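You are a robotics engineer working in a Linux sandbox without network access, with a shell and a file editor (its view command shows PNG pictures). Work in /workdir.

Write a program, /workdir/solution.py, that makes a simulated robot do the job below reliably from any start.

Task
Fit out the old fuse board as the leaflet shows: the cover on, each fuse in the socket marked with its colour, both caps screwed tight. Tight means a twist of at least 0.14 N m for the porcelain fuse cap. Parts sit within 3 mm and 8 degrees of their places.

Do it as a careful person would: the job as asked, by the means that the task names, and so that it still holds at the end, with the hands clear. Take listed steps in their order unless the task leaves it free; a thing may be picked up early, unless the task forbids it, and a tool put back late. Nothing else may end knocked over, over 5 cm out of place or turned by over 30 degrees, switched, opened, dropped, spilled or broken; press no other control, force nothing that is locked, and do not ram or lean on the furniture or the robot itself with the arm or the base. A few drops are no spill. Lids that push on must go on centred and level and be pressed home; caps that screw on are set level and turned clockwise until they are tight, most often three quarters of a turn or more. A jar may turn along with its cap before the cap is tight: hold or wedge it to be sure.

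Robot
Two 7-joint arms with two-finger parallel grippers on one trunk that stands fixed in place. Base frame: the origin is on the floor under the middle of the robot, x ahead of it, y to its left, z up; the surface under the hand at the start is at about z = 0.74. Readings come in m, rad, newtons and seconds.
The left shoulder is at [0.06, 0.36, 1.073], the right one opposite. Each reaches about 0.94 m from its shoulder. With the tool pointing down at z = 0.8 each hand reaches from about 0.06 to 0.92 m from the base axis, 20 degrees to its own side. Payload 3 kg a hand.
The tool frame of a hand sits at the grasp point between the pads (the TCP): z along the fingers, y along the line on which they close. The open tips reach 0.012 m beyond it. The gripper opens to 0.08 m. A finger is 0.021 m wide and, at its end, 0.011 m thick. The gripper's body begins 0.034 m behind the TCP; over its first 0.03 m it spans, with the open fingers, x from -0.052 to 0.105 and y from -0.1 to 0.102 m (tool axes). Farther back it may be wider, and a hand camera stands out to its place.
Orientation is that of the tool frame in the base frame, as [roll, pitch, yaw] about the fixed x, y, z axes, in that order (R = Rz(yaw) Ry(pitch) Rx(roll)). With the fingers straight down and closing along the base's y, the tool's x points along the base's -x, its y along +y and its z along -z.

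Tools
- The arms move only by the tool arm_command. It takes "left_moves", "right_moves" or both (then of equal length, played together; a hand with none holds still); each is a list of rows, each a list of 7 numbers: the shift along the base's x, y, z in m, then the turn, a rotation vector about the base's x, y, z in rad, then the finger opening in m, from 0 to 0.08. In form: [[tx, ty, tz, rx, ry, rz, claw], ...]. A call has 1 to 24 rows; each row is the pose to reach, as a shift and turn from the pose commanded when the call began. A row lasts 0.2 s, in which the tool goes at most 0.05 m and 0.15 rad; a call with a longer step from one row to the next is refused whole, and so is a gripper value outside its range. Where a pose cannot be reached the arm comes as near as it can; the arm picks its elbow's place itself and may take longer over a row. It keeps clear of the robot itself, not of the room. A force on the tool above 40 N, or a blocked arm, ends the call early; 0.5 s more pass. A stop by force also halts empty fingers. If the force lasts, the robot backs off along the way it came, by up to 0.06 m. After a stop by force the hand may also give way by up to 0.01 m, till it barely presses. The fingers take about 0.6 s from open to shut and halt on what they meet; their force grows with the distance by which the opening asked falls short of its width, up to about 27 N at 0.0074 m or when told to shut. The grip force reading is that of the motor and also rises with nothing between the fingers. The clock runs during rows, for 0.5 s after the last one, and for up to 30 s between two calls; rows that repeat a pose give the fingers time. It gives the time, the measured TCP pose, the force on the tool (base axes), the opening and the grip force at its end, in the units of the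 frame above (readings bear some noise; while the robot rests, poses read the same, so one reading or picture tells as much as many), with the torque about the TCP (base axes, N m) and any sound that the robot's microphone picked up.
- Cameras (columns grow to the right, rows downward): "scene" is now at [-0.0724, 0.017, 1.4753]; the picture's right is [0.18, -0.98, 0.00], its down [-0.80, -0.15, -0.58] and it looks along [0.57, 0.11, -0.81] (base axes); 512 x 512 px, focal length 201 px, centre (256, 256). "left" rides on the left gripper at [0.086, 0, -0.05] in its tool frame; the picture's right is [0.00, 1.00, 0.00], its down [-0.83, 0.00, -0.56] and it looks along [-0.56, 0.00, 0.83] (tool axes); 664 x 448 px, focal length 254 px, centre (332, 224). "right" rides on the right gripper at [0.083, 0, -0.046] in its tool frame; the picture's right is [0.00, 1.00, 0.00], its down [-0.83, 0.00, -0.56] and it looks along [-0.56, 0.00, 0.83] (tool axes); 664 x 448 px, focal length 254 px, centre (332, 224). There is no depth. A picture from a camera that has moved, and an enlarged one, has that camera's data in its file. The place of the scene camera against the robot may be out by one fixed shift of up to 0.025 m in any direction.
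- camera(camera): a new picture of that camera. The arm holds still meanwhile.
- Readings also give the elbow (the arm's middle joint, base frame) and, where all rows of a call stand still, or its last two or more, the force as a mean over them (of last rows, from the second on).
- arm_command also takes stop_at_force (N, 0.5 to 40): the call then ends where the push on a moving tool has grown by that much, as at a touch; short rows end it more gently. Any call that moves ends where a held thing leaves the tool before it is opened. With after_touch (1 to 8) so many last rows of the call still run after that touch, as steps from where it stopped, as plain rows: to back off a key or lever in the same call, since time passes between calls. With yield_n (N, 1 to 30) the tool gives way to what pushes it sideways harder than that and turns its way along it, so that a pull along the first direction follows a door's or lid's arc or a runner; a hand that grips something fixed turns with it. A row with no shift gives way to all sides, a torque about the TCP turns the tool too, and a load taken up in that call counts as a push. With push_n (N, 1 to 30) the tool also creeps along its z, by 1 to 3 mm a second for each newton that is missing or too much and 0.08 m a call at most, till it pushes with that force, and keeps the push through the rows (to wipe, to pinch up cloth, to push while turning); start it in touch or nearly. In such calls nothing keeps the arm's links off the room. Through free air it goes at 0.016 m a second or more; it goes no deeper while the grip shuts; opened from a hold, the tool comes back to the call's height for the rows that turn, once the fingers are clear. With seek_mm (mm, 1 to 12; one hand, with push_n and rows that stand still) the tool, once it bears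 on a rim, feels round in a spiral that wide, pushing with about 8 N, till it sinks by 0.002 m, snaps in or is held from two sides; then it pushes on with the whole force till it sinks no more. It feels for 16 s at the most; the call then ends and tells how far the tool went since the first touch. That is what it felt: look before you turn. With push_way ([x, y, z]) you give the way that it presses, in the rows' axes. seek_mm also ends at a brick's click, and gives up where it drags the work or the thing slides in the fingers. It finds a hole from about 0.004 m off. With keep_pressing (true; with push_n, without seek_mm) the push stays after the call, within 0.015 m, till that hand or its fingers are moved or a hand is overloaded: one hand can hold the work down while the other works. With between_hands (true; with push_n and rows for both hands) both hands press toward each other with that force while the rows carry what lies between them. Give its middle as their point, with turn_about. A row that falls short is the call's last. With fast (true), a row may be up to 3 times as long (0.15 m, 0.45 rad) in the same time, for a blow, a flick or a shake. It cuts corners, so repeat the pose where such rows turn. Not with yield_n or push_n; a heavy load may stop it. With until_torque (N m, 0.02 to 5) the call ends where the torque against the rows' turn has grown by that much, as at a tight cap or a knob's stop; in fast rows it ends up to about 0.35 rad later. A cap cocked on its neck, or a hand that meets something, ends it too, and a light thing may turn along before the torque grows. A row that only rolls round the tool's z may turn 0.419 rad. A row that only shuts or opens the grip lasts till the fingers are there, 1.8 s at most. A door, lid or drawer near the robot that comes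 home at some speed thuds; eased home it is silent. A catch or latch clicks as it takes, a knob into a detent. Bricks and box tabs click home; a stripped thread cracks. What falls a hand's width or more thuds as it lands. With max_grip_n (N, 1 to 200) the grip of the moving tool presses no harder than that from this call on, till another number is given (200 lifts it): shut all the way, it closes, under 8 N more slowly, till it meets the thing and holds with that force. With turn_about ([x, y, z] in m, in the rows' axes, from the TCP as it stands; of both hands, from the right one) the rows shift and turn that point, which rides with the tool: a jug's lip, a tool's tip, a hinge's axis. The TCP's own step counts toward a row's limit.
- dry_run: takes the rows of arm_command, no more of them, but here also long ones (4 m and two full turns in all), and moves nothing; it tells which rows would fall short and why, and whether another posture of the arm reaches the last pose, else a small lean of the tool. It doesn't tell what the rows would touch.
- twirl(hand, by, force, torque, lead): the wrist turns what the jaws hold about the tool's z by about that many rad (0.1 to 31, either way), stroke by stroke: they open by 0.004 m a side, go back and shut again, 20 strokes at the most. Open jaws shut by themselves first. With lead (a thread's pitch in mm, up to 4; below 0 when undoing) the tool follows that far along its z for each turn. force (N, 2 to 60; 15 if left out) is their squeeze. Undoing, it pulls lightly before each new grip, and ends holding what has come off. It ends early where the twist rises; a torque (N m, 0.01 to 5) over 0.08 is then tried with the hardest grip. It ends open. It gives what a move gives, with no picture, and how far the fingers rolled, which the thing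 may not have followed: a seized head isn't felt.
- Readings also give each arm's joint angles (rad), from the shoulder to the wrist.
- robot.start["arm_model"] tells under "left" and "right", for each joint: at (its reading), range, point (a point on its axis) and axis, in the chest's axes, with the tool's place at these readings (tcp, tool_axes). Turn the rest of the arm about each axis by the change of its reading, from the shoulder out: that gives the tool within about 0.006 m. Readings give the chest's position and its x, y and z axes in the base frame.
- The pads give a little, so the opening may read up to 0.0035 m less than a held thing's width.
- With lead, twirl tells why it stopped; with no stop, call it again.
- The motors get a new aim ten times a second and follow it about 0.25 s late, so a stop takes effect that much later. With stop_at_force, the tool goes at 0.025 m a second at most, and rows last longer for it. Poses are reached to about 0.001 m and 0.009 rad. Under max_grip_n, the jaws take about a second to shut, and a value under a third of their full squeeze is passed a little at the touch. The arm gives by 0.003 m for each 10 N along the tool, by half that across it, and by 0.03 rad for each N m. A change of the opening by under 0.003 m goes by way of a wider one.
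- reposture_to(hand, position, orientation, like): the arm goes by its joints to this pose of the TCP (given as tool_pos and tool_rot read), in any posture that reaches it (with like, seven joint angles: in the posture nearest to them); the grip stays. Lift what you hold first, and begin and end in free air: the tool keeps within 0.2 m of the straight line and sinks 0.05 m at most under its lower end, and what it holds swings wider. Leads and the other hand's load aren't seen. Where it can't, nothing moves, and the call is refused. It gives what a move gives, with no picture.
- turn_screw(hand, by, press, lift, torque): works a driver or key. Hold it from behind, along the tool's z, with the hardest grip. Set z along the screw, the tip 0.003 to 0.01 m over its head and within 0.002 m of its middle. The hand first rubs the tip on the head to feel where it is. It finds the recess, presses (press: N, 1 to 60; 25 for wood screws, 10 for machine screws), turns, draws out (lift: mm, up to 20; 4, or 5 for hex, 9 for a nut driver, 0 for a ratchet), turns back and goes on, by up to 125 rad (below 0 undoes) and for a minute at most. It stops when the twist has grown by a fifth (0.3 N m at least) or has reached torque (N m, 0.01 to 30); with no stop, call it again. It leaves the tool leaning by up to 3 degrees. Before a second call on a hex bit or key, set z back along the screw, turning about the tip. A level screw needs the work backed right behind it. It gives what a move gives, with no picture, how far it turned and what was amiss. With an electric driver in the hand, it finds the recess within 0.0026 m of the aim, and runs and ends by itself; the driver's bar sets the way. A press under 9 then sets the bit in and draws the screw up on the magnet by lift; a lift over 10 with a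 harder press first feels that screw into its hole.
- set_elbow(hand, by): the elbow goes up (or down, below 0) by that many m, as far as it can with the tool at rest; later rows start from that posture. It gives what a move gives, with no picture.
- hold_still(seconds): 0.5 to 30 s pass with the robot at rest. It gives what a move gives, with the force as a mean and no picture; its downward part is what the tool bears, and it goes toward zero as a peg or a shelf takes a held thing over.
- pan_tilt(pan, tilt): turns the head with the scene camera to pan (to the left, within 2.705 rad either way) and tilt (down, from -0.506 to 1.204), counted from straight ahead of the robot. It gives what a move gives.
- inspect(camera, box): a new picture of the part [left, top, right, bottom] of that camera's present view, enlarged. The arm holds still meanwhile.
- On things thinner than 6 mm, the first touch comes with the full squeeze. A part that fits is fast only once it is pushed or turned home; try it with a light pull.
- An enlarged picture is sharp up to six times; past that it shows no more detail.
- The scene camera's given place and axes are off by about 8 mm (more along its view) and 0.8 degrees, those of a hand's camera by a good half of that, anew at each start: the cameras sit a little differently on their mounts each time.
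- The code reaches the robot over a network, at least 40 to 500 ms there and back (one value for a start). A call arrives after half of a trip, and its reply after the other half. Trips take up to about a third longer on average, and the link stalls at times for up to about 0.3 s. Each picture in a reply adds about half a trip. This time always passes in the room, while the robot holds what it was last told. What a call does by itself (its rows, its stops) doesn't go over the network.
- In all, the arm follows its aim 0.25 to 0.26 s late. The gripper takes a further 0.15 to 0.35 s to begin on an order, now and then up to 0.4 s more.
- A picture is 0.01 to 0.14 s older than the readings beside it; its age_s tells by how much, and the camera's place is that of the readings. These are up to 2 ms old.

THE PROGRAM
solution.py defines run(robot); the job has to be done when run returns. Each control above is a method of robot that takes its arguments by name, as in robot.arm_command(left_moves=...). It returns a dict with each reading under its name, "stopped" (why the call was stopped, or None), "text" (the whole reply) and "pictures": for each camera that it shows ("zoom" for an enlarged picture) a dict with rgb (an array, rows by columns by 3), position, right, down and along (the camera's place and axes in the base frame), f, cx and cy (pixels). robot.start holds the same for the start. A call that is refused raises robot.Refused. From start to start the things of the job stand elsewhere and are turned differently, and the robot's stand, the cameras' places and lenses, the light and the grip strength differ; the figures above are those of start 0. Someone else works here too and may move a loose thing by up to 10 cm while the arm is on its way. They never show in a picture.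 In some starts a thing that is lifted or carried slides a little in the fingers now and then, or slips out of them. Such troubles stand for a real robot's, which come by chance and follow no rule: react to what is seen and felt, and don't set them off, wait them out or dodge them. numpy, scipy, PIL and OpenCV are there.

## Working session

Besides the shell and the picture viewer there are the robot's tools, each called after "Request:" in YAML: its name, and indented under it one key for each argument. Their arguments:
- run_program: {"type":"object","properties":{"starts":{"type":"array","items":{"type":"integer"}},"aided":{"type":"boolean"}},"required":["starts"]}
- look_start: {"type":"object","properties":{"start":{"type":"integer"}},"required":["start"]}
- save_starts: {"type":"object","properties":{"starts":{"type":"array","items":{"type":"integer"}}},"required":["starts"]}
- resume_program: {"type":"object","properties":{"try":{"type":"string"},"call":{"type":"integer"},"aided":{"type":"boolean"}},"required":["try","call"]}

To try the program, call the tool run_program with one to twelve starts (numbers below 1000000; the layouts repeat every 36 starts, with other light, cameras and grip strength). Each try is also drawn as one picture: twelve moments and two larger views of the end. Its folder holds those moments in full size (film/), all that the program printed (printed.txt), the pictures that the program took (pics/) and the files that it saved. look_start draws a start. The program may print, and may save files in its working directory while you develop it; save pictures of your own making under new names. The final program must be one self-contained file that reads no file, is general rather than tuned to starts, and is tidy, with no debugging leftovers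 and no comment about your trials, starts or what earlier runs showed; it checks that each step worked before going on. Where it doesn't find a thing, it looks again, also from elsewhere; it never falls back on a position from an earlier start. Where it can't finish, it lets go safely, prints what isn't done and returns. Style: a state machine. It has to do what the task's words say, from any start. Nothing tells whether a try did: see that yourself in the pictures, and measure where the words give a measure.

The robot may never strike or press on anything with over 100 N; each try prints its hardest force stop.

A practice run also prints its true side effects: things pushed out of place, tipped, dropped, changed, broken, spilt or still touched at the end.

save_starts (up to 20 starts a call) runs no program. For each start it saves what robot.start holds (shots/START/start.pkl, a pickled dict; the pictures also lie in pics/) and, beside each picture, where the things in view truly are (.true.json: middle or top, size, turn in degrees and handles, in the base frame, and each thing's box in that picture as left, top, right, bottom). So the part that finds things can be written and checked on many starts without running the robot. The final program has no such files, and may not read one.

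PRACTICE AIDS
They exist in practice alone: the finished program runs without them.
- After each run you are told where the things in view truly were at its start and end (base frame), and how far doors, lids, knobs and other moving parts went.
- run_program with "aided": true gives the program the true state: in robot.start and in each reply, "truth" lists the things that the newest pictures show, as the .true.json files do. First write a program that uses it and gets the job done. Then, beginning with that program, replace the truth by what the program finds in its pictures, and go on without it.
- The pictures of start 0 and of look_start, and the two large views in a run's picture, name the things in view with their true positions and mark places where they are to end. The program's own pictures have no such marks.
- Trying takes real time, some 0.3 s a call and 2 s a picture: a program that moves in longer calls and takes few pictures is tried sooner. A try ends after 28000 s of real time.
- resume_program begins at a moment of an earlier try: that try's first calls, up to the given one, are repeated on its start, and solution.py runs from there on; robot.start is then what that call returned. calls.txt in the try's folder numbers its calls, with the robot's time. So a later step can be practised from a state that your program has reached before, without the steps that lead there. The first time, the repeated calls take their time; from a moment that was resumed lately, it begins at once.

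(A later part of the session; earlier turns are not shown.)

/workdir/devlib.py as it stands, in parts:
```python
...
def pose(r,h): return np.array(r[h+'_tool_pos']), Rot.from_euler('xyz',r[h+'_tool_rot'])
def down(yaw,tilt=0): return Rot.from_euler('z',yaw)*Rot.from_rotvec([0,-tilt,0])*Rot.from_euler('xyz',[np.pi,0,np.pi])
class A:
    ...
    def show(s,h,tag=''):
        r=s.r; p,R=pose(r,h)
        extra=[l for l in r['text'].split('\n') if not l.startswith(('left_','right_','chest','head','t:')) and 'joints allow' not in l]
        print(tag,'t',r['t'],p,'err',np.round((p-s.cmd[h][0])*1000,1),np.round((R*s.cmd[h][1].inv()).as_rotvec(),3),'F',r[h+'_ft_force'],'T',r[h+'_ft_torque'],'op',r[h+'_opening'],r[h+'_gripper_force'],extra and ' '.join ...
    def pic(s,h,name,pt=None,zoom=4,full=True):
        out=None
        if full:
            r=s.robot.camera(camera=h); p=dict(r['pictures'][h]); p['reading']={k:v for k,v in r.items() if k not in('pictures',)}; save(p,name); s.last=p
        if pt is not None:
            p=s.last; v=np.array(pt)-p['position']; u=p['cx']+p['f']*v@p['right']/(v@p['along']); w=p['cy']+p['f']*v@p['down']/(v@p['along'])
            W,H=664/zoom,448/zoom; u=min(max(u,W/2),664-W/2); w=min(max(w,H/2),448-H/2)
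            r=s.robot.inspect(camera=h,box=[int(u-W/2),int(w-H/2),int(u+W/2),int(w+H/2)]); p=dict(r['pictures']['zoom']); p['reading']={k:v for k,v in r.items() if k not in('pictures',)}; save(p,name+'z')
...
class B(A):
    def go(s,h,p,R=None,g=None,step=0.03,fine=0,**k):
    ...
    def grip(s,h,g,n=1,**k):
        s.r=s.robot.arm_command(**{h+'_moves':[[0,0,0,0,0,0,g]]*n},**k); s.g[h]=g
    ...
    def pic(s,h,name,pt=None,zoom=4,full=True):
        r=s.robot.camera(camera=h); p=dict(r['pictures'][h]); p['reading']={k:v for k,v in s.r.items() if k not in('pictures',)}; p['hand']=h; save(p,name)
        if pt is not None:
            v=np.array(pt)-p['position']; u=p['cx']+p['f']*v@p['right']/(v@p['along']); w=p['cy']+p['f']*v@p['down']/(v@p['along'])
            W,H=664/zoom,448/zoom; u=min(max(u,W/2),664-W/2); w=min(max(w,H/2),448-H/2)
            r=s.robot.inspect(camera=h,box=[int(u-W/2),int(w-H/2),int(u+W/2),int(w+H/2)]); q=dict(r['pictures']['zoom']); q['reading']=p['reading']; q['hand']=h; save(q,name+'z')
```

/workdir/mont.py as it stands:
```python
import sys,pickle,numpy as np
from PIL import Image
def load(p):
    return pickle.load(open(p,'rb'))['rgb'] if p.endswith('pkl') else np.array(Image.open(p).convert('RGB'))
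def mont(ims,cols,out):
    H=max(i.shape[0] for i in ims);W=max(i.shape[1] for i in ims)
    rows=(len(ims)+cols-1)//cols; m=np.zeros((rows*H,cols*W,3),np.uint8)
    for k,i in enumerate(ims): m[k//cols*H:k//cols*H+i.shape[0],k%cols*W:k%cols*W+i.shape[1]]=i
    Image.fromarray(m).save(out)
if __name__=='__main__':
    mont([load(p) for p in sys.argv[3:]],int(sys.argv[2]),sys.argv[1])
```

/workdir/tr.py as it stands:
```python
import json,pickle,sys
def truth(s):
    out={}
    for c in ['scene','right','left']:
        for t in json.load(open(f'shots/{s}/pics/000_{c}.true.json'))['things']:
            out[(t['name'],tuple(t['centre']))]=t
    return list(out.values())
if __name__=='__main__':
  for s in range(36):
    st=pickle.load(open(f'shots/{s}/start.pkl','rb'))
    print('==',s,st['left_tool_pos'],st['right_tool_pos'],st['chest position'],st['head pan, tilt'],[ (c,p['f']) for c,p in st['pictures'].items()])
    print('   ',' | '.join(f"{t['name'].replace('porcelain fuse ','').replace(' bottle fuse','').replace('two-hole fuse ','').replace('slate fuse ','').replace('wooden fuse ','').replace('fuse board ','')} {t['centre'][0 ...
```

```bash
cd /workdir && python3 -c "
import pickle,glob,numpy as np,cv2
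print(cv2.__version__, hasattr(cv2,'SIFT_create'))
from scipy.spatial.transform import Rotation as Rot
np.set_printoptions(precision=2,suppress=True,linewidth=200)
for n in sorted(glob.glob('runs/008*/[cg]?.pkl')+glob.glob('runs/010*/k?.pkl')+glob.glob('runs/012*/k?.pkl')):
    p=pickle.load(open(n,'rb')); r=p['reading']; h='right'
    R=Rot.from_euler('xyz',r[h+'_tool_rot']); t=np.array(r[h+'_tool_pos'])
    print(n[-16:],R.inv().apply(p['position']-t)*1000, R.inv().apply(p['along'])*1000, R.inv().apply(p['right'])*1000)
from tr import truth
for s in range(36):
    T=truth(s); L=[t for t in T if 'board leaflet' in t['name']]
    if not L: continue
    L=L[0]; R=Rot.from_euler('z',L['yaw'],degrees=True); out=[]
    for t in T:
        if t is L: continue
        c=np.array(t['centre']); ps=[c]
        if 'slate' in t['name']: ps=[c+Rot.from_euler('z',t['yaw'],degrees=True).apply([x,0.016,0]) for x in(-.031,.031)]
        for c in ps:
            q=R.inv().apply(c-L['centre']); d=np.hypot(max(abs(q[0])-0.21,0),max(abs(q[1])-0.0965,0))
            if d<0.11: out.append((t['name'][:9],round(float(d),3),round(float(q[0]),2)))
    print(s,out)
"
cat > body.py <<'E'
def run(robot):
    a=B(robot); Z=np.array([0,0,1.])
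    a.go('left',[0.36,0.25,1.1],down(0),step=0.045); a.go('right',[0.45,-0.15,1.12],down(0),step=0.045)
    # left looks at the right hand from the side
    R=down(-np.pi/2,0.9); a.go('left',np.array([0.45,0.2,1.17])-R.apply([0.086,0,-0.05]),R); a.show('left')
    for i,(yaw,g) in enumerate([(0,0.08),(np.pi/2,0.08),(np.pi/2,0.03),(np.pi,0.05)]):
        a.go('right',[0.45,-0.15,1.12],down(yaw),g=g); a.grip('right',g); a.pic('left',f'h{i}',[0.45,-0.15,1.22],1.6)
    a.go('left',[0.36,0.35,1.1],down(0),step=0.045)
    h='right'; az=np.radians(11.7); u=np.array([np.cos(az),np.sin(az),0]); S=np.array([0.06,-0.36,0])
    a.go(h,S+0.65*u+0.95*Z,down(az+np.pi),step=0.045); a.show(h); print(a.r['right_joint angles'])
    for tilt in (0,0.2,0.4,0.6,0.75):
        for d in np.arange(0.78,0.91,0.01):
            q,Q=pose(a.r,h); e=S+d*u+0.78*Z-q; w=(down(az+np.pi,-tilt)*Q.inv()).as_rotvec()
            r=robot.dry_run(right_moves=[list(map(float,np.r_[e,w,0.05]))])
            if 'short' in r['text'] and 'no row' not in r['text'].lower() and d>0.785 or d<0.785 and tilt==0: print(tilt,round(d,3),r['text'][:400]); 
            if 'short' in r['text'] and d>0.785 and 'no row' not in r['text'].lower(): break
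    print({k:v for k,v in r.items() if k!='text'})
    for tilt,d in ((0.0,0.78),(0,0.795),(0.4,0.85),(0.4,0.862),(0.6,0.875),(0.6,0.885)):
        a.go(h,S+d*u+0.83*Z,down(az+np.pi,-tilt)); a.show(h,f'{tilt} {d}'); a.go(h,S+d*u+0.81*Z,fine=0.001); a.show(h,'  fine');print(a.r['right_joint angles'],a.r['right_elbow'])
    a.pic(h,'far')
E
cat devlib.py body.py > solution.py
```

```text
4.12.0 True
8_start17/c0.pkl [ 86.76   0.41 -49.76] [-563.81   -0.97  825.91] [ -0.01 999.97   0.99]
8_start17/c1.pkl [ 86.44   0.26 -49.67] [-562.71   -0.06  826.63] [   0.21 1000.01    0.21]
8_start17/c2.pkl [ 86.26  -0.13 -49.76] [-562.19   -0.13  827.09] [   0.41 1000.      0.51]
8_start17/c3.pkl [ 86.25  -0.31 -49.74] [-561.31   -0.48  827.63] [   0.69 1000.08    1.11]
8_start17/c4.pkl [ 86.88  -0.89 -49.83] [-563.75    0.24  825.88] [   1.13 1000.05    0.49]
8_start17/c5.pkl [ 86.41  -0.02 -49.93] [-563.74    0.58  825.88] [   1.77 1000.09    0.5 ]
8_start17/c6.pkl [ 86.47  -0.3  -49.86] [-563.6     0.86  825.99] [   0.83 1000.01   -0.61]
8_start17/c7.pkl [ 86.62  -0.12 -50.03] [-562.37    0.93  826.82] [   1.05 1000.05   -0.31]
8_start17/g0.pkl [ 86.72  -0.17 -49.96] [-563.05   -0.01  826.39] [   1.1  1000.03    0.79]
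8_start17/g1.pkl [ 86.26   0.06 -50.06] [-562.74   -0.26  826.59] [  0.68 999.98   0.79]
8_start17/g2.pkl [ 86.5    0.03 -49.94] [-562.61    0.5   826.72] [   1.39 1000.06    0.3 ]
8_start17/g3.pkl [ 86.4    0.17 -49.77] [-562.31   -0.88  827.03] [  0.34 999.99   1.19]
8_start17/g4.pkl [ 86.37   0.23 -49.65] [-561.91    0.23  827.16] [   0.9  1000.      0.29]
8_start17/g5.pkl [ 86.47   0.15 -49.67] [-562.22   -0.06  826.93] [   1.27 1000.      1.  ]
0_start17/k0.pkl [ 86.21  -0.05 -50.04] [-563.3     1.3   826.23] [  0.58 999.98  -1.09]
0_start17/k1.pkl [ 86.21  -0.46 -50.08] [-562.23    1.02  826.97] [   1.85 1000.02    0.09]
0_start17/k2.pkl [ 86.2   -0.66 -49.87] [-563.11    1.86  826.33] [   2.4  1000.03   -0.6 ]
0_start17/k3.pkl [ 85.89  -0.39 -50.46] [-564.11    2.58  825.65] [  1.3  999.97  -2.19]
0_start17/k4.pkl [ 86.64  -0.23 -49.68] [-562.59    0.29  826.74] [  1.17 999.95   0.49]
0_start17/k5.pkl [ 86.32   0.16 -49.88] [-561.52    0.01  827.49] [   0.48 1000.05    0.39]
2_start17/k5.pkl [ 85.87  -0.12 -50.07] [-563.23    1.24  826.33] [  0.17 999.97  -1.39]
2_start17/k6.pkl [ 86.68  -0.1  -50.1 ] [-562.42    0.78  826.8 ] [   0.64 1000.07   -0.49]
2_start17/k7.pkl [ 86.46   0.12 -49.85] [-561.96    0.15  827.16] [   1.56 1000.03    0.89]
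2_start17/k8.pkl [ 86.29   0.45 -49.93] [-561.71    0.46  827.32] [  0.84 999.99  -0.11]
2_start17/k9.pkl [ 86.32  -0.19 -50.03] [-562.24   -0.72  826.98] [  0.04 999.98   0.89]
1 [('porcelain', 0.094, 0.03)]
2 [('porcelain', 0.08, 0.21)]
3 []
6 [('red bottl', 0.066, -0.14), ('porcelain', 0.065, 0.03)]
7 [('porcelain', 0.053, -0.13)]
8 []
9 []
10 []
11 [('red bottl', 0.077, -0.19), ('porcelain', 0.061, 0.06)]
12 [('porcelain', 0.057, 0.1)]
14 [('porcelain', 0.058, -0.09)]
15 []
16 []
17 []
18 [('green bot', 0.096, 0.17)]
19 []
20 [('green bot', 0.073, -0.19), ('porcelain', 0.051, 0.1)]
22 [('porcelain', 0.096, 0.08)]
23 [('two-hole ', 0.096, 0.24), ('green bot', 0.07, -0.1)]
24 []
25 [('two-hole ', 0.098, -0.03), ('porcelain', 0.08, -0.2)]
26 [('porcelain', 0.085, -0.19)]
27 [('green bot', 0.065, -0.17), ('porcelain', 0.069, -0.06)]
28 []
30 [('porcelain', 0.092, -0.05)]
31 []
32 [('green bot', 0.068, 0.16)]
34 [('porcelain', 0.086, 0.24)]
35 [('green bot', 0.049, 0.16)]
```

Request:
run_program:
  starts: [18]

```text
start 18: the program ran to its end; ended at 53 s after 87 calls; force stops 0; side effects: none; picture: runs/013_start18/film.png
truly, at the start (base frame, m): slate fuse board middle [0.689, -0.07, 0.771], turned -44.0 degrees; two-hole fuse cover middle [0.929, -0.18, 0.758], turned 100.0 degrees; red bottle fuse middle [0.518, -0.06, 0.765], turned -13.0 degrees; green bottle fuse middle [0.823, -0.016, 0.765], turned 178.0 degrees; porcelain fuse cap middle [0.55, 0.113, 0.756], turned 174.0 degrees; porcelain fuse cap middle [0.591, 0.056, 0.756], turned -47.0 degrees; blue bottle fuse middle [0.484, 0.053, 0.771], turned 135.0 degrees; wooden fuse stand middle [0.484, 0.053, 0.753], turned -45.0 degrees; fuse board leaflet middle [0.818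, 0.239, 0.873], turned -40.0 degrees
truly, at the end (base frame, m): slate fuse board middle [0.689, -0.07, 0.771], turned -44.0 degrees; two-hole fuse cover middle [0.929, -0.18, 0.758], turned 100.0 degrees; red bottle fuse middle [0.518, -0.06, 0.765], turned -13.0 degrees; green bottle fuse middle [0.823, -0.016, 0.765], turned 178.0 degrees; porcelain fuse cap middle [0.55, 0.113, 0.756], turned 174.0 degrees; porcelain fuse cap middle [0.591, 0.056, 0.756], turned -47.0 degrees; porcelain switch insert middle [1.039, -0.488, 0.764], turned -20.0 degrees; knurled brass ring middle [1.167, -0.431, 0.744], turned 135.0 degrees; fuse board leaflet middle [0.818, 0.239, 0.873], turned -40.0 degrees
ose from here)
0.75 0.9 right hand would fall short: row 1 (row 1: the arm is stretched; short by 0.008 m and 0.017 rad; no clear posture reaches the last pose from here)
{'stopped': None, 'right hand would fall short': 'row 1 (row 1: the arm is stretched; short by 0.008 m and 0.017 rad; no clear posture reaches the last pose from here)', 'pictures': {}}
0.0 0.78 t 35.5 [ 0.8272 -0.2031  0.8298] err [ 3.4 -1.3 -0.2] [-0.002 -0.    -0.   ] F [-0.2, 1.0, 1.1] T [-0.02, 0.01, 0.02] op 0.05 0.0 []
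  fine t 37.2 [ 0.8235 -0.2022  0.8098] err [-0.3 -0.4 -0.2] [-0.001 -0.002 -0.   ] F [-0.4, -0.5, -0.2] T [0.03, 0.0, -0.01] op 0.05 0.1 []
[0.325, 1.115, -0.211, 1.0, 0.216, 1.044, -3.225] [0.3693, -0.275, 1.1424]
0 0.795 t 38.2 [ 0.8373 -0.1993  0.8301] err [-1.2 -0.5  0.1] [-0.001 -0.002 -0.   ] F [0.0, 0.8, -0.1] T [-0.02, 0.0, 0.0] op 0.05 0.1 []
  fine t 40.7 [ 0.838  -0.1984  0.8105] err [-0.5  0.4  0.5] [ 0.007  0.002 -0.   ] F [-0.2, 0.6, -0.9] T [0.02, -0.01, -0.01] op 0.05 0.2 []
[0.293, 1.213, -0.192, 0.81, 0.206, 1.131, -3.21] [0.3729, -0.2829, 1.1119]
0.4 0.85 t 42.2 [ 0.8924 -0.1877  0.8305] err [ 0.1 -0.1  0.5] [-0.002  0.002 -0.004] F [-0.4, 0.9, 0.0] T [-0.02, 0.0, -0.05] op 0.05 0.0 []
  fine t 43.2 [ 0.8931 -0.1875  0.81  ] err [0.8 0.1 0. ] [-0.001 -0.    -0.004] F [-1.0, 0.3, 0.1] T [0.07, -0.01, 0.01] op 0.05 0.1 []
[0.325, 1.21, -0.208, 0.958, 0.284, 0.595, -3.257] [0.3747, -0.2734, 1.11]
0.4 0.862 t 44.2 [ 0.9025 -0.1865  0.8306] err [-1.6 -1.3  0.6] [-0.002  0.002  0.004] F [0.6, -0.7, 0.0] T [0.02, -0.03, 0.01] op 0.05 0.1 []
  fine t 47.7 [ 0.9045 -0.1848  0.8101] err [0.4 0.4 0.1] [-0.001 -0.     0.004] F [0.5, 0.2, 0.3] T [-0.01, 0.0, 0.02] op 0.05 0.1 []
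[0.3, 1.288, -0.197, 0.806, 0.26, 0.665, -3.241] [0.3777, -0.2803, 1.086]
0.6 0.875 t 48.7 [ 0.9153 -0.1816  0.8301] err [-1.5  1.   0.1] [ 0.005 -0.003 -0.002] F [0.0, 0.1, 0.6] T [-0.01, -0.04, 0.01] op 0.05 0.1 []
  fine t 49.8 [ 0.9176 -0.1829  0.8095] err [ 0.8 -0.3 -0.5] [-0.004  0.004 -0.002] F [0.2, -0.5, -0.8] T [-0.01, -0.03, -0.01] op 0.05 0.1 []
[0.3, 1.281, -0.162, 0.911, 0.276, 0.368, -3.272] [0.3757, -0.2764, 1.0868]
0.6 0.885 t 50.6 [ 0.9253 -0.1814  0.8285] err [-1.3 -0.9 -1.5] [ 0.005 -0.003 -0.002] F [0.5, 0.4, -0.2] T [-0.02, 0.0, -0.01] op 0.05 0.0 []
  fine t 52.6 [ 0.9269 -0.1806  0.8106] err [ 0.3 -0.1  0.6] [-0.004 -0.005 -0.001] F [1.0, 0.5, 0.0] T [-0.04, 0.0, -0.02] op 0.05 0.2 []
[0.288, 1.344, -0.164, 0.794, 0.253, 0.412, -3.246] [0.3781, -0.2799, 1.0651]
```

```bash
cd /workdir && R=$(ls -d runs/* | tail -1); echo $R; head -c 4500 $R/printed.txt | sed 's/  */ /g' ; python3 mont.py pics/m2.png 3 $R/h?z.pkl $R/far.pkl
```

```text
runs/013_start18
 t 6.7 [0.4515 0.1078 1.2059] err [ 1.5 0.4 -0.4] [-0.001 0.004 -0.004] F [0.2, 0.5, 0.6] T [0.0, 0.01, 0.01] op 0.0804 0.0 []
 t 26.6 [ 0.6926 -0.2265 0.9521] err [-3.9 1.7 2.1] [0. 0.001 0.002] F [-0.9, 0.5, 0.7] T [-0.02, -0.04, -0.03] op 0.05 0.0 []
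[0.466, 0.438, -0.286, 1.803, 0.15, 0.923, -3.234]
0 0.78 every row is in reach
0 0.81 right hand would fall short: row 1 (row 1: the arm is stretched; short by 0.016 m and 0.0 rad; no clear posture reaches the last pose from here; it does with the tool turned by [0.105, -0.506, 0.0] rad about the base axes)
0.2 0.84 right hand would fall short: row 1 (row 1: the arm is stretched; short by 0.008 m and 0.0 rad; no clear posture reaches the last pose from here)
0.4 0.87 right hand would fall short: row 1 (row 1: the arm is stretched; short by 0.01 m and 0.017 rad; no clear posture reaches the last pose from here)
0.6 0.89 right hand would fall short: row 1 (row 1: the arm is stretched; short by 0.009 m and 0.017 rad; no clear posture reaches the last pose from here)
0.75 0.9 right hand would fall short: row 1 (row 1: the arm is stretched; short by 0.008 m and 0.017 rad; no clear posture reaches the last pose from here)
{'stopped': None, 'right hand would fall short': 'row 1 (row 1: the arm is stretched; short by 0.008 m and 0.017 rad; no clear posture reaches the last pose from here)', 'pictures': {}}
0.0 0.78 t 35.5 [ 0.8272 -0.2031 0.8298] err [ 3.4 -1.3 -0.2] [-0.002 -0. -0. ] F [-0.2, 1.0, 1.1] T [-0.02, 0.01, 0.02] op 0.05 0.0 []
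 fine t 37.2 [ 0.8235 -0.2022 0.8098] err [-0.3 -0.4 -0.2] [-0.001 -0.002 -0. ] F [-0.4, -0.5, -0.2] T [0.03, 0.0, -0.01] op 0.05 0.1 []
[0.325, 1.115, -0.211, 1.0, 0.216, 1.044, -3.225] [0.3693, -0.275, 1.1424]
0 0.795 t 38.2 [ 0.8373 -0.1993 0.8301] err [-1.2 -0.5 0.1] [-0.001 -0.002 -0. ] F [0.0, 0.8, -0.1] T [-0.02, 0.0, 0.0] op 0.05 0.1 []
 fine t 40.7 [ 0.838 -0.1984 0.8105] err [-0.5 0.4 0.5] [ 0.007 0.002 -0. ] F [-0.2, 0.6, -0.9] T [0.02, -0.01, -0.01] op 0.05 0.2 []
[0.293, 1.213, -0.192, 0.81, 0.206, 1.131, -3.21] [0.3729, -0.2829, 1.1119]
0.4 0.85 t 42.2 [ 0.8924 -0.1877 0.8305] err [ 0.1 -0.1 0.5] [-0.002 0.002 -0.004] F [-0.4, 0.9, 0.0] T [-0.02, 0.0, -0.05] op 0.05 0.0 []
 fine t 43.2 [ 0.8931 -0.1875 0.81 ] err [0.8 0.1 0. ] [-0.001 -0. -0.004] F [-1.0, 0.3, 0.1] T [0.07, -0.01, 0.01] op 0.05 0.1 []
[0.325, 1.21, -0.208, 0.958, 0.284, 0.595, -3.257] [0.3747, -0.2734, 1.11]
0.4 0.862 t 44.2 [ 0.9025 -0.1865 0.8306] err [-1.6 -1.3 0.6] [-0.002 0.002 0.004] F [0.6, -0.7, 0.0] T [0.02, -0.03, 0.01] op 0.05 0.1 []
 fine t 47.7 [ 0.9045 -0.1848 0.8101] err [0.4 0.4 0.1] [-0.001 -0. 0.004] F [0.5, 0.2, 0.3] T [-0.01, 0.0, 0.02] op 0.05 0.1 []
[0.3, 1.288, -0.197, 0.806, 0.26, 0.665, -3.241] [0.3777, -0.2803, 1.086]
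0.6 0.875 t 48.7 [ 0.9153 -0.1816 0.8301] err [-1.5 1. 0.1] [ 0.005 -0.003 -0.002] F [0.0, 0.1, 0.6] T [-0.01, -0.04, 0.01] op 0.05 0.1 []
 fine t 49.8 [ 0.9176 -0.1829 0.8095] err [ 0.8 -0.3 -0.5] [-0.004 0.004 -0.002] F [0.2, -0.5, -0.8] T [-0.01, -0.03, -0.01] op 0.05 0.1 []
[0.3, 1.281, -0.162, 0.911, 0.276, 0.368, -3.272] [0.3757, -0.2764, 1.0868]
0.6 0.885 t 50.6 [ 0.9253 -0.1814 0.8285] err [-1.3 -0.9 -1.5] [ 0.005 -0.003 -0.002] F [0.5, 0.4, -0.2] T [-0.02, 0.0, -0.01] op 0.05 0.0 []
 fine t 52.6 [ 0.9269 -0.1806 0.8106] err [ 0.3 -0.1 0.6] [-0.004 -0.005 -0.001] F [1.0, 0.5, 0.0] T [-0.04, 0.0, -0.02] op 0.05 0.2 []
[0.288, 1.344, -0.164, 0.794, 0.253, 0.412, -3.246] [0.3781, -0.2799, 1.0651]
```

View /workdir/pics/m2.png

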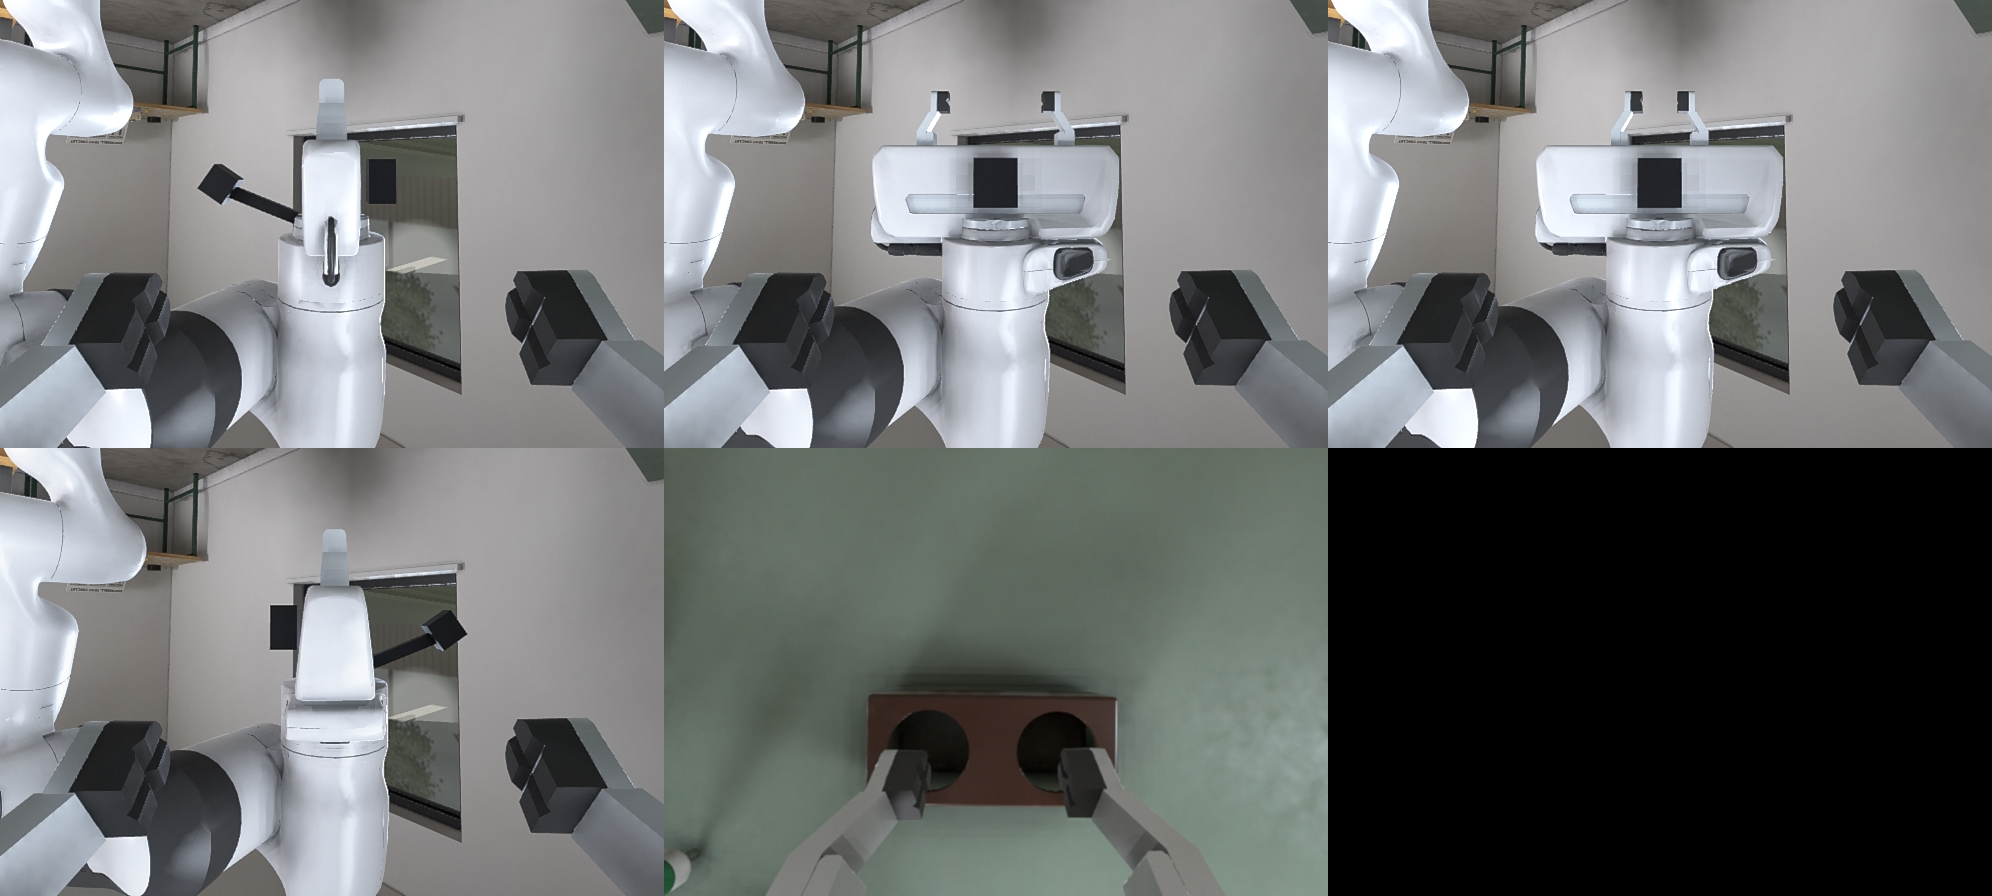

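```bash
cd /workdir && ls && cat devlib.py && cat tr.py && cat geo1.py | head -80 && cat mont.py
```

```text
body.py
devlib.py
geo1.py
geo2.py
geo3.py
m17r.npy
mont.py
pics
runs
shots
solution.py
start0
tr.py
import numpy as np, pickle
from scipy.spatial.transform import Rotation as Rot
from PIL import Image
def pose(r,h): return np.array(r[h+'_tool_pos']), Rot.from_euler('xyz',r[h+'_tool_rot'])
def down(yaw,tilt=0): return Rot.from_euler('z',yaw)*Rot.from_rotvec([0,-tilt,0])*Rot.from_euler('xyz',[np.pi,0,np.pi])
class A:
    def __init__(s,robot):
        s.robot=robot; s.r=robot.start if "left_tool_pos" in robot.start else robot.hold_still(seconds=0.5); s.cmd={h:pose(s.r,h) for h in('left','right')}; s.g={h:0.08 for h in('left','right')}; s.n=0
    def move(s,h,p,R=None,g=None,step=0.045,hold=0,**k):
        p0,R0=s.cmd[h]
        if R is None: R=R0
        if g is None: g=s.g[h]
        d=np.array(p)-p0; rv=(R*R0.inv()).as_rotvec()
        n=int(max(1,np.ceil(np.linalg.norm(d)/step),np.ceil(np.linalg.norm(rv)/0.14)))
        n=min(n,24-hold)
        rows=[list(d*(i+1)/n)+list(rv*(i+1)/n)+[g] for i in range(n)]
        rows+=[rows[-1]]*hold
        s.r=s.robot.arm_command(**{h+'_moves':rows},**k)
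        s.g[h]=g
        s.cmd[h]=(np.array(p,float),R)
        if s.r['stopped'] or k.get('push_n'): s.cmd[h]=pose(s.r,h)
        return s.r
    def show(s,h,tag=''):
        r=s.r; p,R=pose(r,h)
        extra=[l for l in r['text'].split('\n') if not l.startswith(('left_','right_','chest','head','t:')) and 'joints allow' not in l]
        print(tag,'t',r['t'],p,'err',np.round((p-s.cmd[h][0])*1000,1),np.round((R*s.cmd[h][1].inv()).as_rotvec(),3),'F',r[h+'_ft_force'],'T',r[h+'_ft_torque'],'op',r[h+'_opening'],r[h+'_gripper_force'],extra and ' '.join(extra)[:260].replace('the commanded pose now lies on the row','').replace('the force on the tool changed by as much as was asked','FORCE'))
    def pic(s,h,name,pt=None,zoom=4,full=True):
        out=None
        if full:
            r=s.robot.camera(camera=h); p=dict(r['pictures'][h]); p['reading']={k:v for k,v in r.items() if k not in('pictures',)}; save(p,name); s.last=p
        if pt is not None:
            p=s.last; v=np.array(pt)-p['position']; u=p['cx']+p['f']*v@p['right']/(v@p['along']); w=p['cy']+p['f']*v@p['down']/(v@p['along'])
            W,H=664/zoom,448/zoom; u=min(max(u,W/2),664-W/2); w=min(max(w,H/2),448-H/2)
            r=s.robot.inspect(camera=h,box=[int(u-W/2),int(w-H/2),int(u+W/2),int(w+H/2)]); p=dict(r['pictures']['zoom']); p['reading']={k:v for k,v in r.items() if k not in('pictures',)}; save(p,name+'z')
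    def look(s,h,pt,yaw,tilt,dist):
        R=down(yaw,tilt); cam=np.array([0.085,0,-0.048]); al=np.array([-0.563,0,0.826])
        return s.move(h,np.array(pt)-R.apply(cam+al*dist),R,hold=2)
def save(p,name):
    pickle.dump(p,open(name+'.pkl','wb'))
def tru(r,name):
    return [t for t in r['truth'] if name in t['name']]
class B(A):
    def go(s,h,p,R=None,g=None,step=0.03,fine=0,**k):
        q,Q=pose(s.r,h)
        if R is None: R=s.cmd[h][1]
        if g is None: g=s.g[h]
        p=np.array(p,float)
        for i in range(1+(6 if fine else 0)):
            q,Q=pose(s.r,h); e=p-q; w=(R*Q.inv()).as_rotvec()
            if i and np.linalg.norm(e[:2])<fine and abs(e[2])<0.001: break
            if i: e=e*0.7; w=w*(np.linalg.norm(w)>0.008)
            n=min(24,int(max(np.linalg.norm(e)/step,np.linalg.norm(w)/0.12))+1)
            s.r=s.robot.arm_command(**{h+'_moves':[list(map(float,np.r_[e*(j+1)/n,w*(j+1)/n,g])) for j in range(n)]},**k)
            if s.r['stopped']: break
        s.g[h]=g; s.cmd[h]=(p,R); return s.r
    def grip(s,h,g,n=1,**k):
        s.r=s.robot.arm_command(**{h+'_moves':[[0,0,0,0,0,0,g]]*n},**k); s.g[h]=g
    def rel(s,h,rows,**k):
        s.r=s.robot.arm_command(**{h+'_moves':[list(map(float,r))+[s.g[h]] for r in rows]},**k)
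    def pic(s,h,name,pt=None,zoom=4,full=True):
        r=s.robot.camera(camera=h); p=dict(r['pictures'][h]); p['reading']={k:v for k,v in s.r.items() if k not in('pictures',)}; p['hand']=h; save(p,name)
        if pt is not None:
            v=np.array(pt)-p['position']; u=p['cx']+p['f']*v@p['right']/(v@p['along']); w=p['cy']+p['f']*v@p['down']/(v@p['along'])
            W,H=664/zoom,448/zoom; u=min(max(u,W/2),664-W/2); w=min(max(w,H/2),448-H/2)
            r=s.robot.inspect(camera=h,box=[int(u-W/2),int(w-H/2),int(u+W/2),int(w+H/2)]); q=dict(r['pictures']['zoom']); q['reading']=p['reading']; q['hand']=h; save(q,name+'z')
import json,pickle,sys
def truth(s):
    out={}
    for c in ['scene','right','left']:
        for t in json.load(open(f'shots/{s}/pics/000_{c}.true.json'))['things']:
            out[(t['name'],tuple(t['centre']))]=t
    return list(out.values())
if __name__=='__main__':
  for s in range(36):
    st=pickle.load(open(f'shots/{s}/start.pkl','rb'))
    print('==',s,st['left_tool_pos'],st['right_tool_pos'],st['chest position'],st['head pan, tilt'],[ (c,p['f']) for c,p in st['pictures'].items()])
    print('   ',' | '.join(f"{t['name'].replace('porcelain fuse ','').replace(' bottle fuse','').replace('two-hole fuse ','').replace('slate fuse ','').replace('wooden fuse ','').replace('fuse board ','')} {t['centre'][0]:.3f},{t['centre'][1]:.3f},{t['centre'][2]:.3f} y{t['yaw']:.0f}"+(f" T{t['tilt']}" if t['tilt'] else '') for t in sorted(truth(s),key=lambda t:t['name'])))
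import pickle,numpy as np,cv2
from scipy.spatial.transform import Rotation as Rot
from scipy.optimize import least_squares
from scipy.ndimage import map_coordinates
np.set_printoptions(precision=4,suppress=True,linewidth=200)
def cam(p,m):
    R0=np.column_stack([p['right'],p['down'],p['along']]); u,s,vt=np.linalg.svd(R0); R0=u@vt
    return p['position']+R0@m[:3], R0@Rot.from_rotvec(m[3:6]).as_matrix()
def proj(p,m,X):
    C,R=cam(p,m); v=(X-C)@R
    return np.stack([p['cx']+p['f']*v[...,0]/v[...,2],p['cy']+p['f']*v[...,1]/v[...,2]],-1)-0.5
def back(p,m,uv,z):
    C,R=cam(p,m); uv=np.array(uv,float)+0.5; d=R@np.array([(uv[0]-p['cx'])/p['f'],(uv[1]-p['cy'])/p['f'],1]); return C+d*(z-C[2])/d[2]
if __name__=='__main__':
    P=[pickle.load(open(f'runs/006_start17/b{i}z.pkl','rb')) for i in range(10)]+[pickle.load(open(f'runs/006_start17/b{i}.pkl','rb')) for i in range(10)]
    m=np.zeros(6)
    S=np.array([back(P[0],m,uv,0.756) for uv in [(315,24),(154,152),(346,337),(486,268)]])
    for it in range(3):
        obs=[]
        for i,p in enumerate(P):
            im=p['rgb'].astype(float); y=np.clip(im[...,0]-im[...,2]-5,0,None)
            for k in range(4):
                uv=proj(p,m,S[k]); r=(20 if it==0 else 12)*p['f']/457
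                yy,xx=np.mgrid[:448,:664]; w=(y>8)*((xx-uv[0])**2+(yy-uv[1])**2<r*r)*np.minimum(y,25)
                if w.sum()>300*(p['f']/457)**2: obs.append((i,k,np.array([(w*xx).sum(),(w*yy).sum()])/w.sum()))
        def res(x): return np.concatenate([proj(P[i],x[:6],x[6+3*k:9+3*k])-uv for i,k,uv in obs])
        o=least_squares(res,np.r_[m,S.ravel()],loss='soft_l1',f_scale=0.5,x_scale=0.001); m=o.x[:6]; S=o.x[6:].reshape(4,3)
        print(len(obs),m,np.median(np.abs(o.fun)),np.abs(o.fun).max()); print(S)
    print(S.mean(0),[np.linalg.norm(S[i]-S[(i+1)%4]) for i in range(4)], np.degrees(np.arctan2(*(S[2]-S[1]+S[3]-S[0])[1::-1])))
    for i in range(20): print(i,np.array([o.fun[2*j:2*j+2] for j,ob in enumerate(obs) if ob[0]==i]).round(2).ravel())
    np.save('m17r.npy',m)
import sys,pickle,numpy as np
from PIL import Image
def load(p):
    return pickle.load(open(p,'rb'))['rgb'] if p.endswith('pkl') else np.array(Image.open(p).convert('RGB'))
def mont(ims,cols,out):
    H=max(i.shape[0] for i in ims);W=max(i.shape[1] for i in ims)
    rows=(len(ims)+cols-1)//cols; m=np.zeros((rows*H,cols*W,3),np.uint8)
    for k,i in enumerate(ims): m[k//cols*H:k//cols*H+i.shape[0],k%cols*W:k%cols*W+i.shape[1]]=i
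    Image.fromarray(m).save(out)
if __name__=='__main__':
    mont([load(p) for p in sys.argv[3:]],int(sys.argv[2]),sys.argv[1])
```

```bash
cd /workdir && python3 -c "
import pickle,json
s=pickle.load(open('shots/0/start.pkl','rb'))
print(s.keys())
for k,v in s['pictures'].items(): print(k,{a:(b if a!='rgb' else b.shape) for a,b in v.items()})
print(json.dumps(json.load(open('shots/0/pics/000_scene.true.json')))[:3000])
print(s['arm_model'])
"; ls runs
```

```text
dict_keys(['stopped', 'text', 't', 'left_tool_pos', 'left_tool_rot', 'left_ft_force', 'left_ft_torque', 'left_opening', 'left_gripper_force', 'left_joint angles', 'left_elbow', 'right_tool_pos', 'right_tool_rot', 'right_ft_force', 'right_ft_torque', 'right_opening', 'right_gripper_force', 'right_joint angles', 'right_elbow', 'chest position', 'chest axes', 'head pan, tilt', 'pictures', 'arm_model'])
scene {'position': array([-0.0724,  0.017 ,  1.4753]), 'right': array([ 0.1833, -0.9831,  0.    ]), 'down': array([-0.8011, -0.1494, -0.5797]), 'along': array([ 0.5698,  0.1063, -0.8149]), 'f': 200.8, 'cx': 256.0, 'cy': 256.0, 'age_s': 0.041, 'rgb': (512, 512, 3)}
right {'position': array([ 0.4679, -0.1755,  1.0927]), 'right': array([-0.0014,  1.    ,  0.    ]), 'down': array([0.8265, 0.0013, 0.563 ]), 'along': array([ 5.630e-01,  8.000e-04, -8.265e-01]), 'f': 253.9, 'cx': 332.0, 'cy': 224.0, 'age_s': 0.037, 'rgb': (448, 664, 3)}
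left {'position': array([0.4301, 0.2692, 1.047 ]), 'right': array([-1.4e-03,  1.0e+00, -2.0e-04]), 'down': array([0.8263, 0.0013, 0.5632]), 'along': array([ 5.632e-01,  5.000e-04, -8.263e-01]), 'f': 253.9, 'cx': 332.0, 'cy': 224.0, 'age_s': 0.033, 'rgb': (448, 664, 3)}
{"time_s": 0.0, "things": [{"name": "slate fuse board", "centre": [0.603, -0.035, 0.771], "size": [0.2, 0.13, 0.063], "yaw": 59.0, "tilt": 0, "foot_top_z": [0.74, 0.803], "box": [269, 221, 319, 259]}, {"name": "two-hole fuse cover", "centre": [0.843, -0.325, 0.758], "size": [0.122, 0.054, 0.036], "yaw": 37.0, "tilt": 0, "foot_top_z": [0.74, 0.776], "box": [340, 202, 366, 224]}, {"name": "red bottle fuse", "centre": [0.588, 0.13, 0.765], "size": [0.022, 0.022, 0.05], "yaw": 88.0, "tilt": 0, "foot_top_z": [0.74, 0.79], "box": [257, 229, 262, 238]}, {"name": "green bottle fuse", "centre": [0.695, -0.154, 0.765], "size": [0.022, 0.022, 0.05], "yaw": 7.0, "tilt": 0, "foot_top_z": [0.74, 0.79], "box": [317, 222, 323, 231]}, {"name": "porcelain fuse cap", "centre": [0.659, 0.245, 0.756], "size": [0.034, 0.034, 0.033], "yaw": -138.0, "tilt": 0, "foot_top_z": [0.74, 0.773], "box": [236, 218, 243, 226]}, {"name": "porcelain fuse cap", "centre": [0.741, -0.119, 0.756], "size": [0.034, 0.034, 0.033], "yaw": -88.0, "tilt": 0, "foot_top_z": [0.74, 0.773], "box": [309, 216, 317, 225]}, {"name": "blue bottle fuse", "centre": [0.449, 0.088, 0.771], "size": [0.022, 0.022, 0.05], "yaw": 135.0, "tilt": 0, "foot_top_z": [0.746, 0.796], "box": [261, 253, 266, 261]}, {"name": "wooden fuse stand", "centre": [0.449, 0.088, 0.753], "size": [0.144, 0.044, 0.026], "yaw": -45.0, "tilt": 0, "foot_top_z": [0.74, 0.766], "box": [246, 248, 279, 273]}]}
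{'left': {'at': [0.10804, -0.14399, 0.08779, 2.44346, 0.01693, 0.8416, 0.18378], 'range': [[-2.86234, 2.86234], [-1.72788, 1.72788], [-2.86234, 2.86234], [0.10472, 3.03687], [-2.86234, 2.86234], [-0.57596, 3.12414], [-3.64774, 2.07694]], 'point': [[0.06, 0.36, 0.0], [0.06, 0.36, 0.0], [0.0149, 0.3649, 0.3127], [0.095, 0.3489, 0.3245], [0.4303, 0.2852, 0.1302], [0.4303, 0.2852, 0.1302], [0.5169, 0.2691, 0.0232]], 'axis': [[0.0, 0.0, -1.0], [0.1079, 0.9942, 0.0], [0.1426, -0.0155, -0.9897], [0.1938, 0.981, 0.0126], [-0.7332, 0.1363, 0.6663], [0.1827, 0.9832, 0.0], [0.0, 0.0, 1.0]], 'slides': [False, False, False, False, False, False, False], 'tcp': [0.5169, 0.2691, -0.0768], 'tool_axes': [[-1.0, 0.0001, 0.0], [0.0001, 1.0, 0.0], [0.0, 0.0, -1.0]]}, 'right': {'at': [0.27402, -0.04381, 0.08447, 2.18428, 0.00436, 1.00095, 0.35605], 'range': [[-2.86234, 2.86234], [-1.72788, 1.72788], [-2.86234, 2.86234], [0.10472, 3.03687], [-2.86234, 2.86234], [-0.57596, 3.12414], [-3.64774, 2.07694]], 'point': [[0.06, -0.36, 0.0], [0.06, -0.36, 0.0], [0.0467, -0.3637, 0.3157], [0.1239, -0.3348, 0.3193], [0.4685, -0.2063, 0.1816], [0.4685, -0.2063, 0.1816], [0.551, -0.1756, 0.0746]], 'axis': [[0.0, 0.0, 1.0], [-0.2705, 0.9627, 0.0], [-0.0421, -0.0118, 0.999], [-0.3507, 0.9365, -0.0037], [0.7892, 0.2935, -0.5395], [-0.3486, 0.9373, -0.0001], [0.0001, 0.0, -1.0]], 'slides': [False, False, False, False, False, False, False], 'tcp': [0.551, -0.1756, -0.0254], 'tool_axes': [[-1.0, 0.0001, -0.0001], [0.0001, 1.0, 0.0], [0.0001, 0.0, -1.0]]}}
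002_start1
004_start17
005_start17
006_start17
007_start17
008_start17
009_start17
010_start17
011_start17
012_start17
013_start18
```

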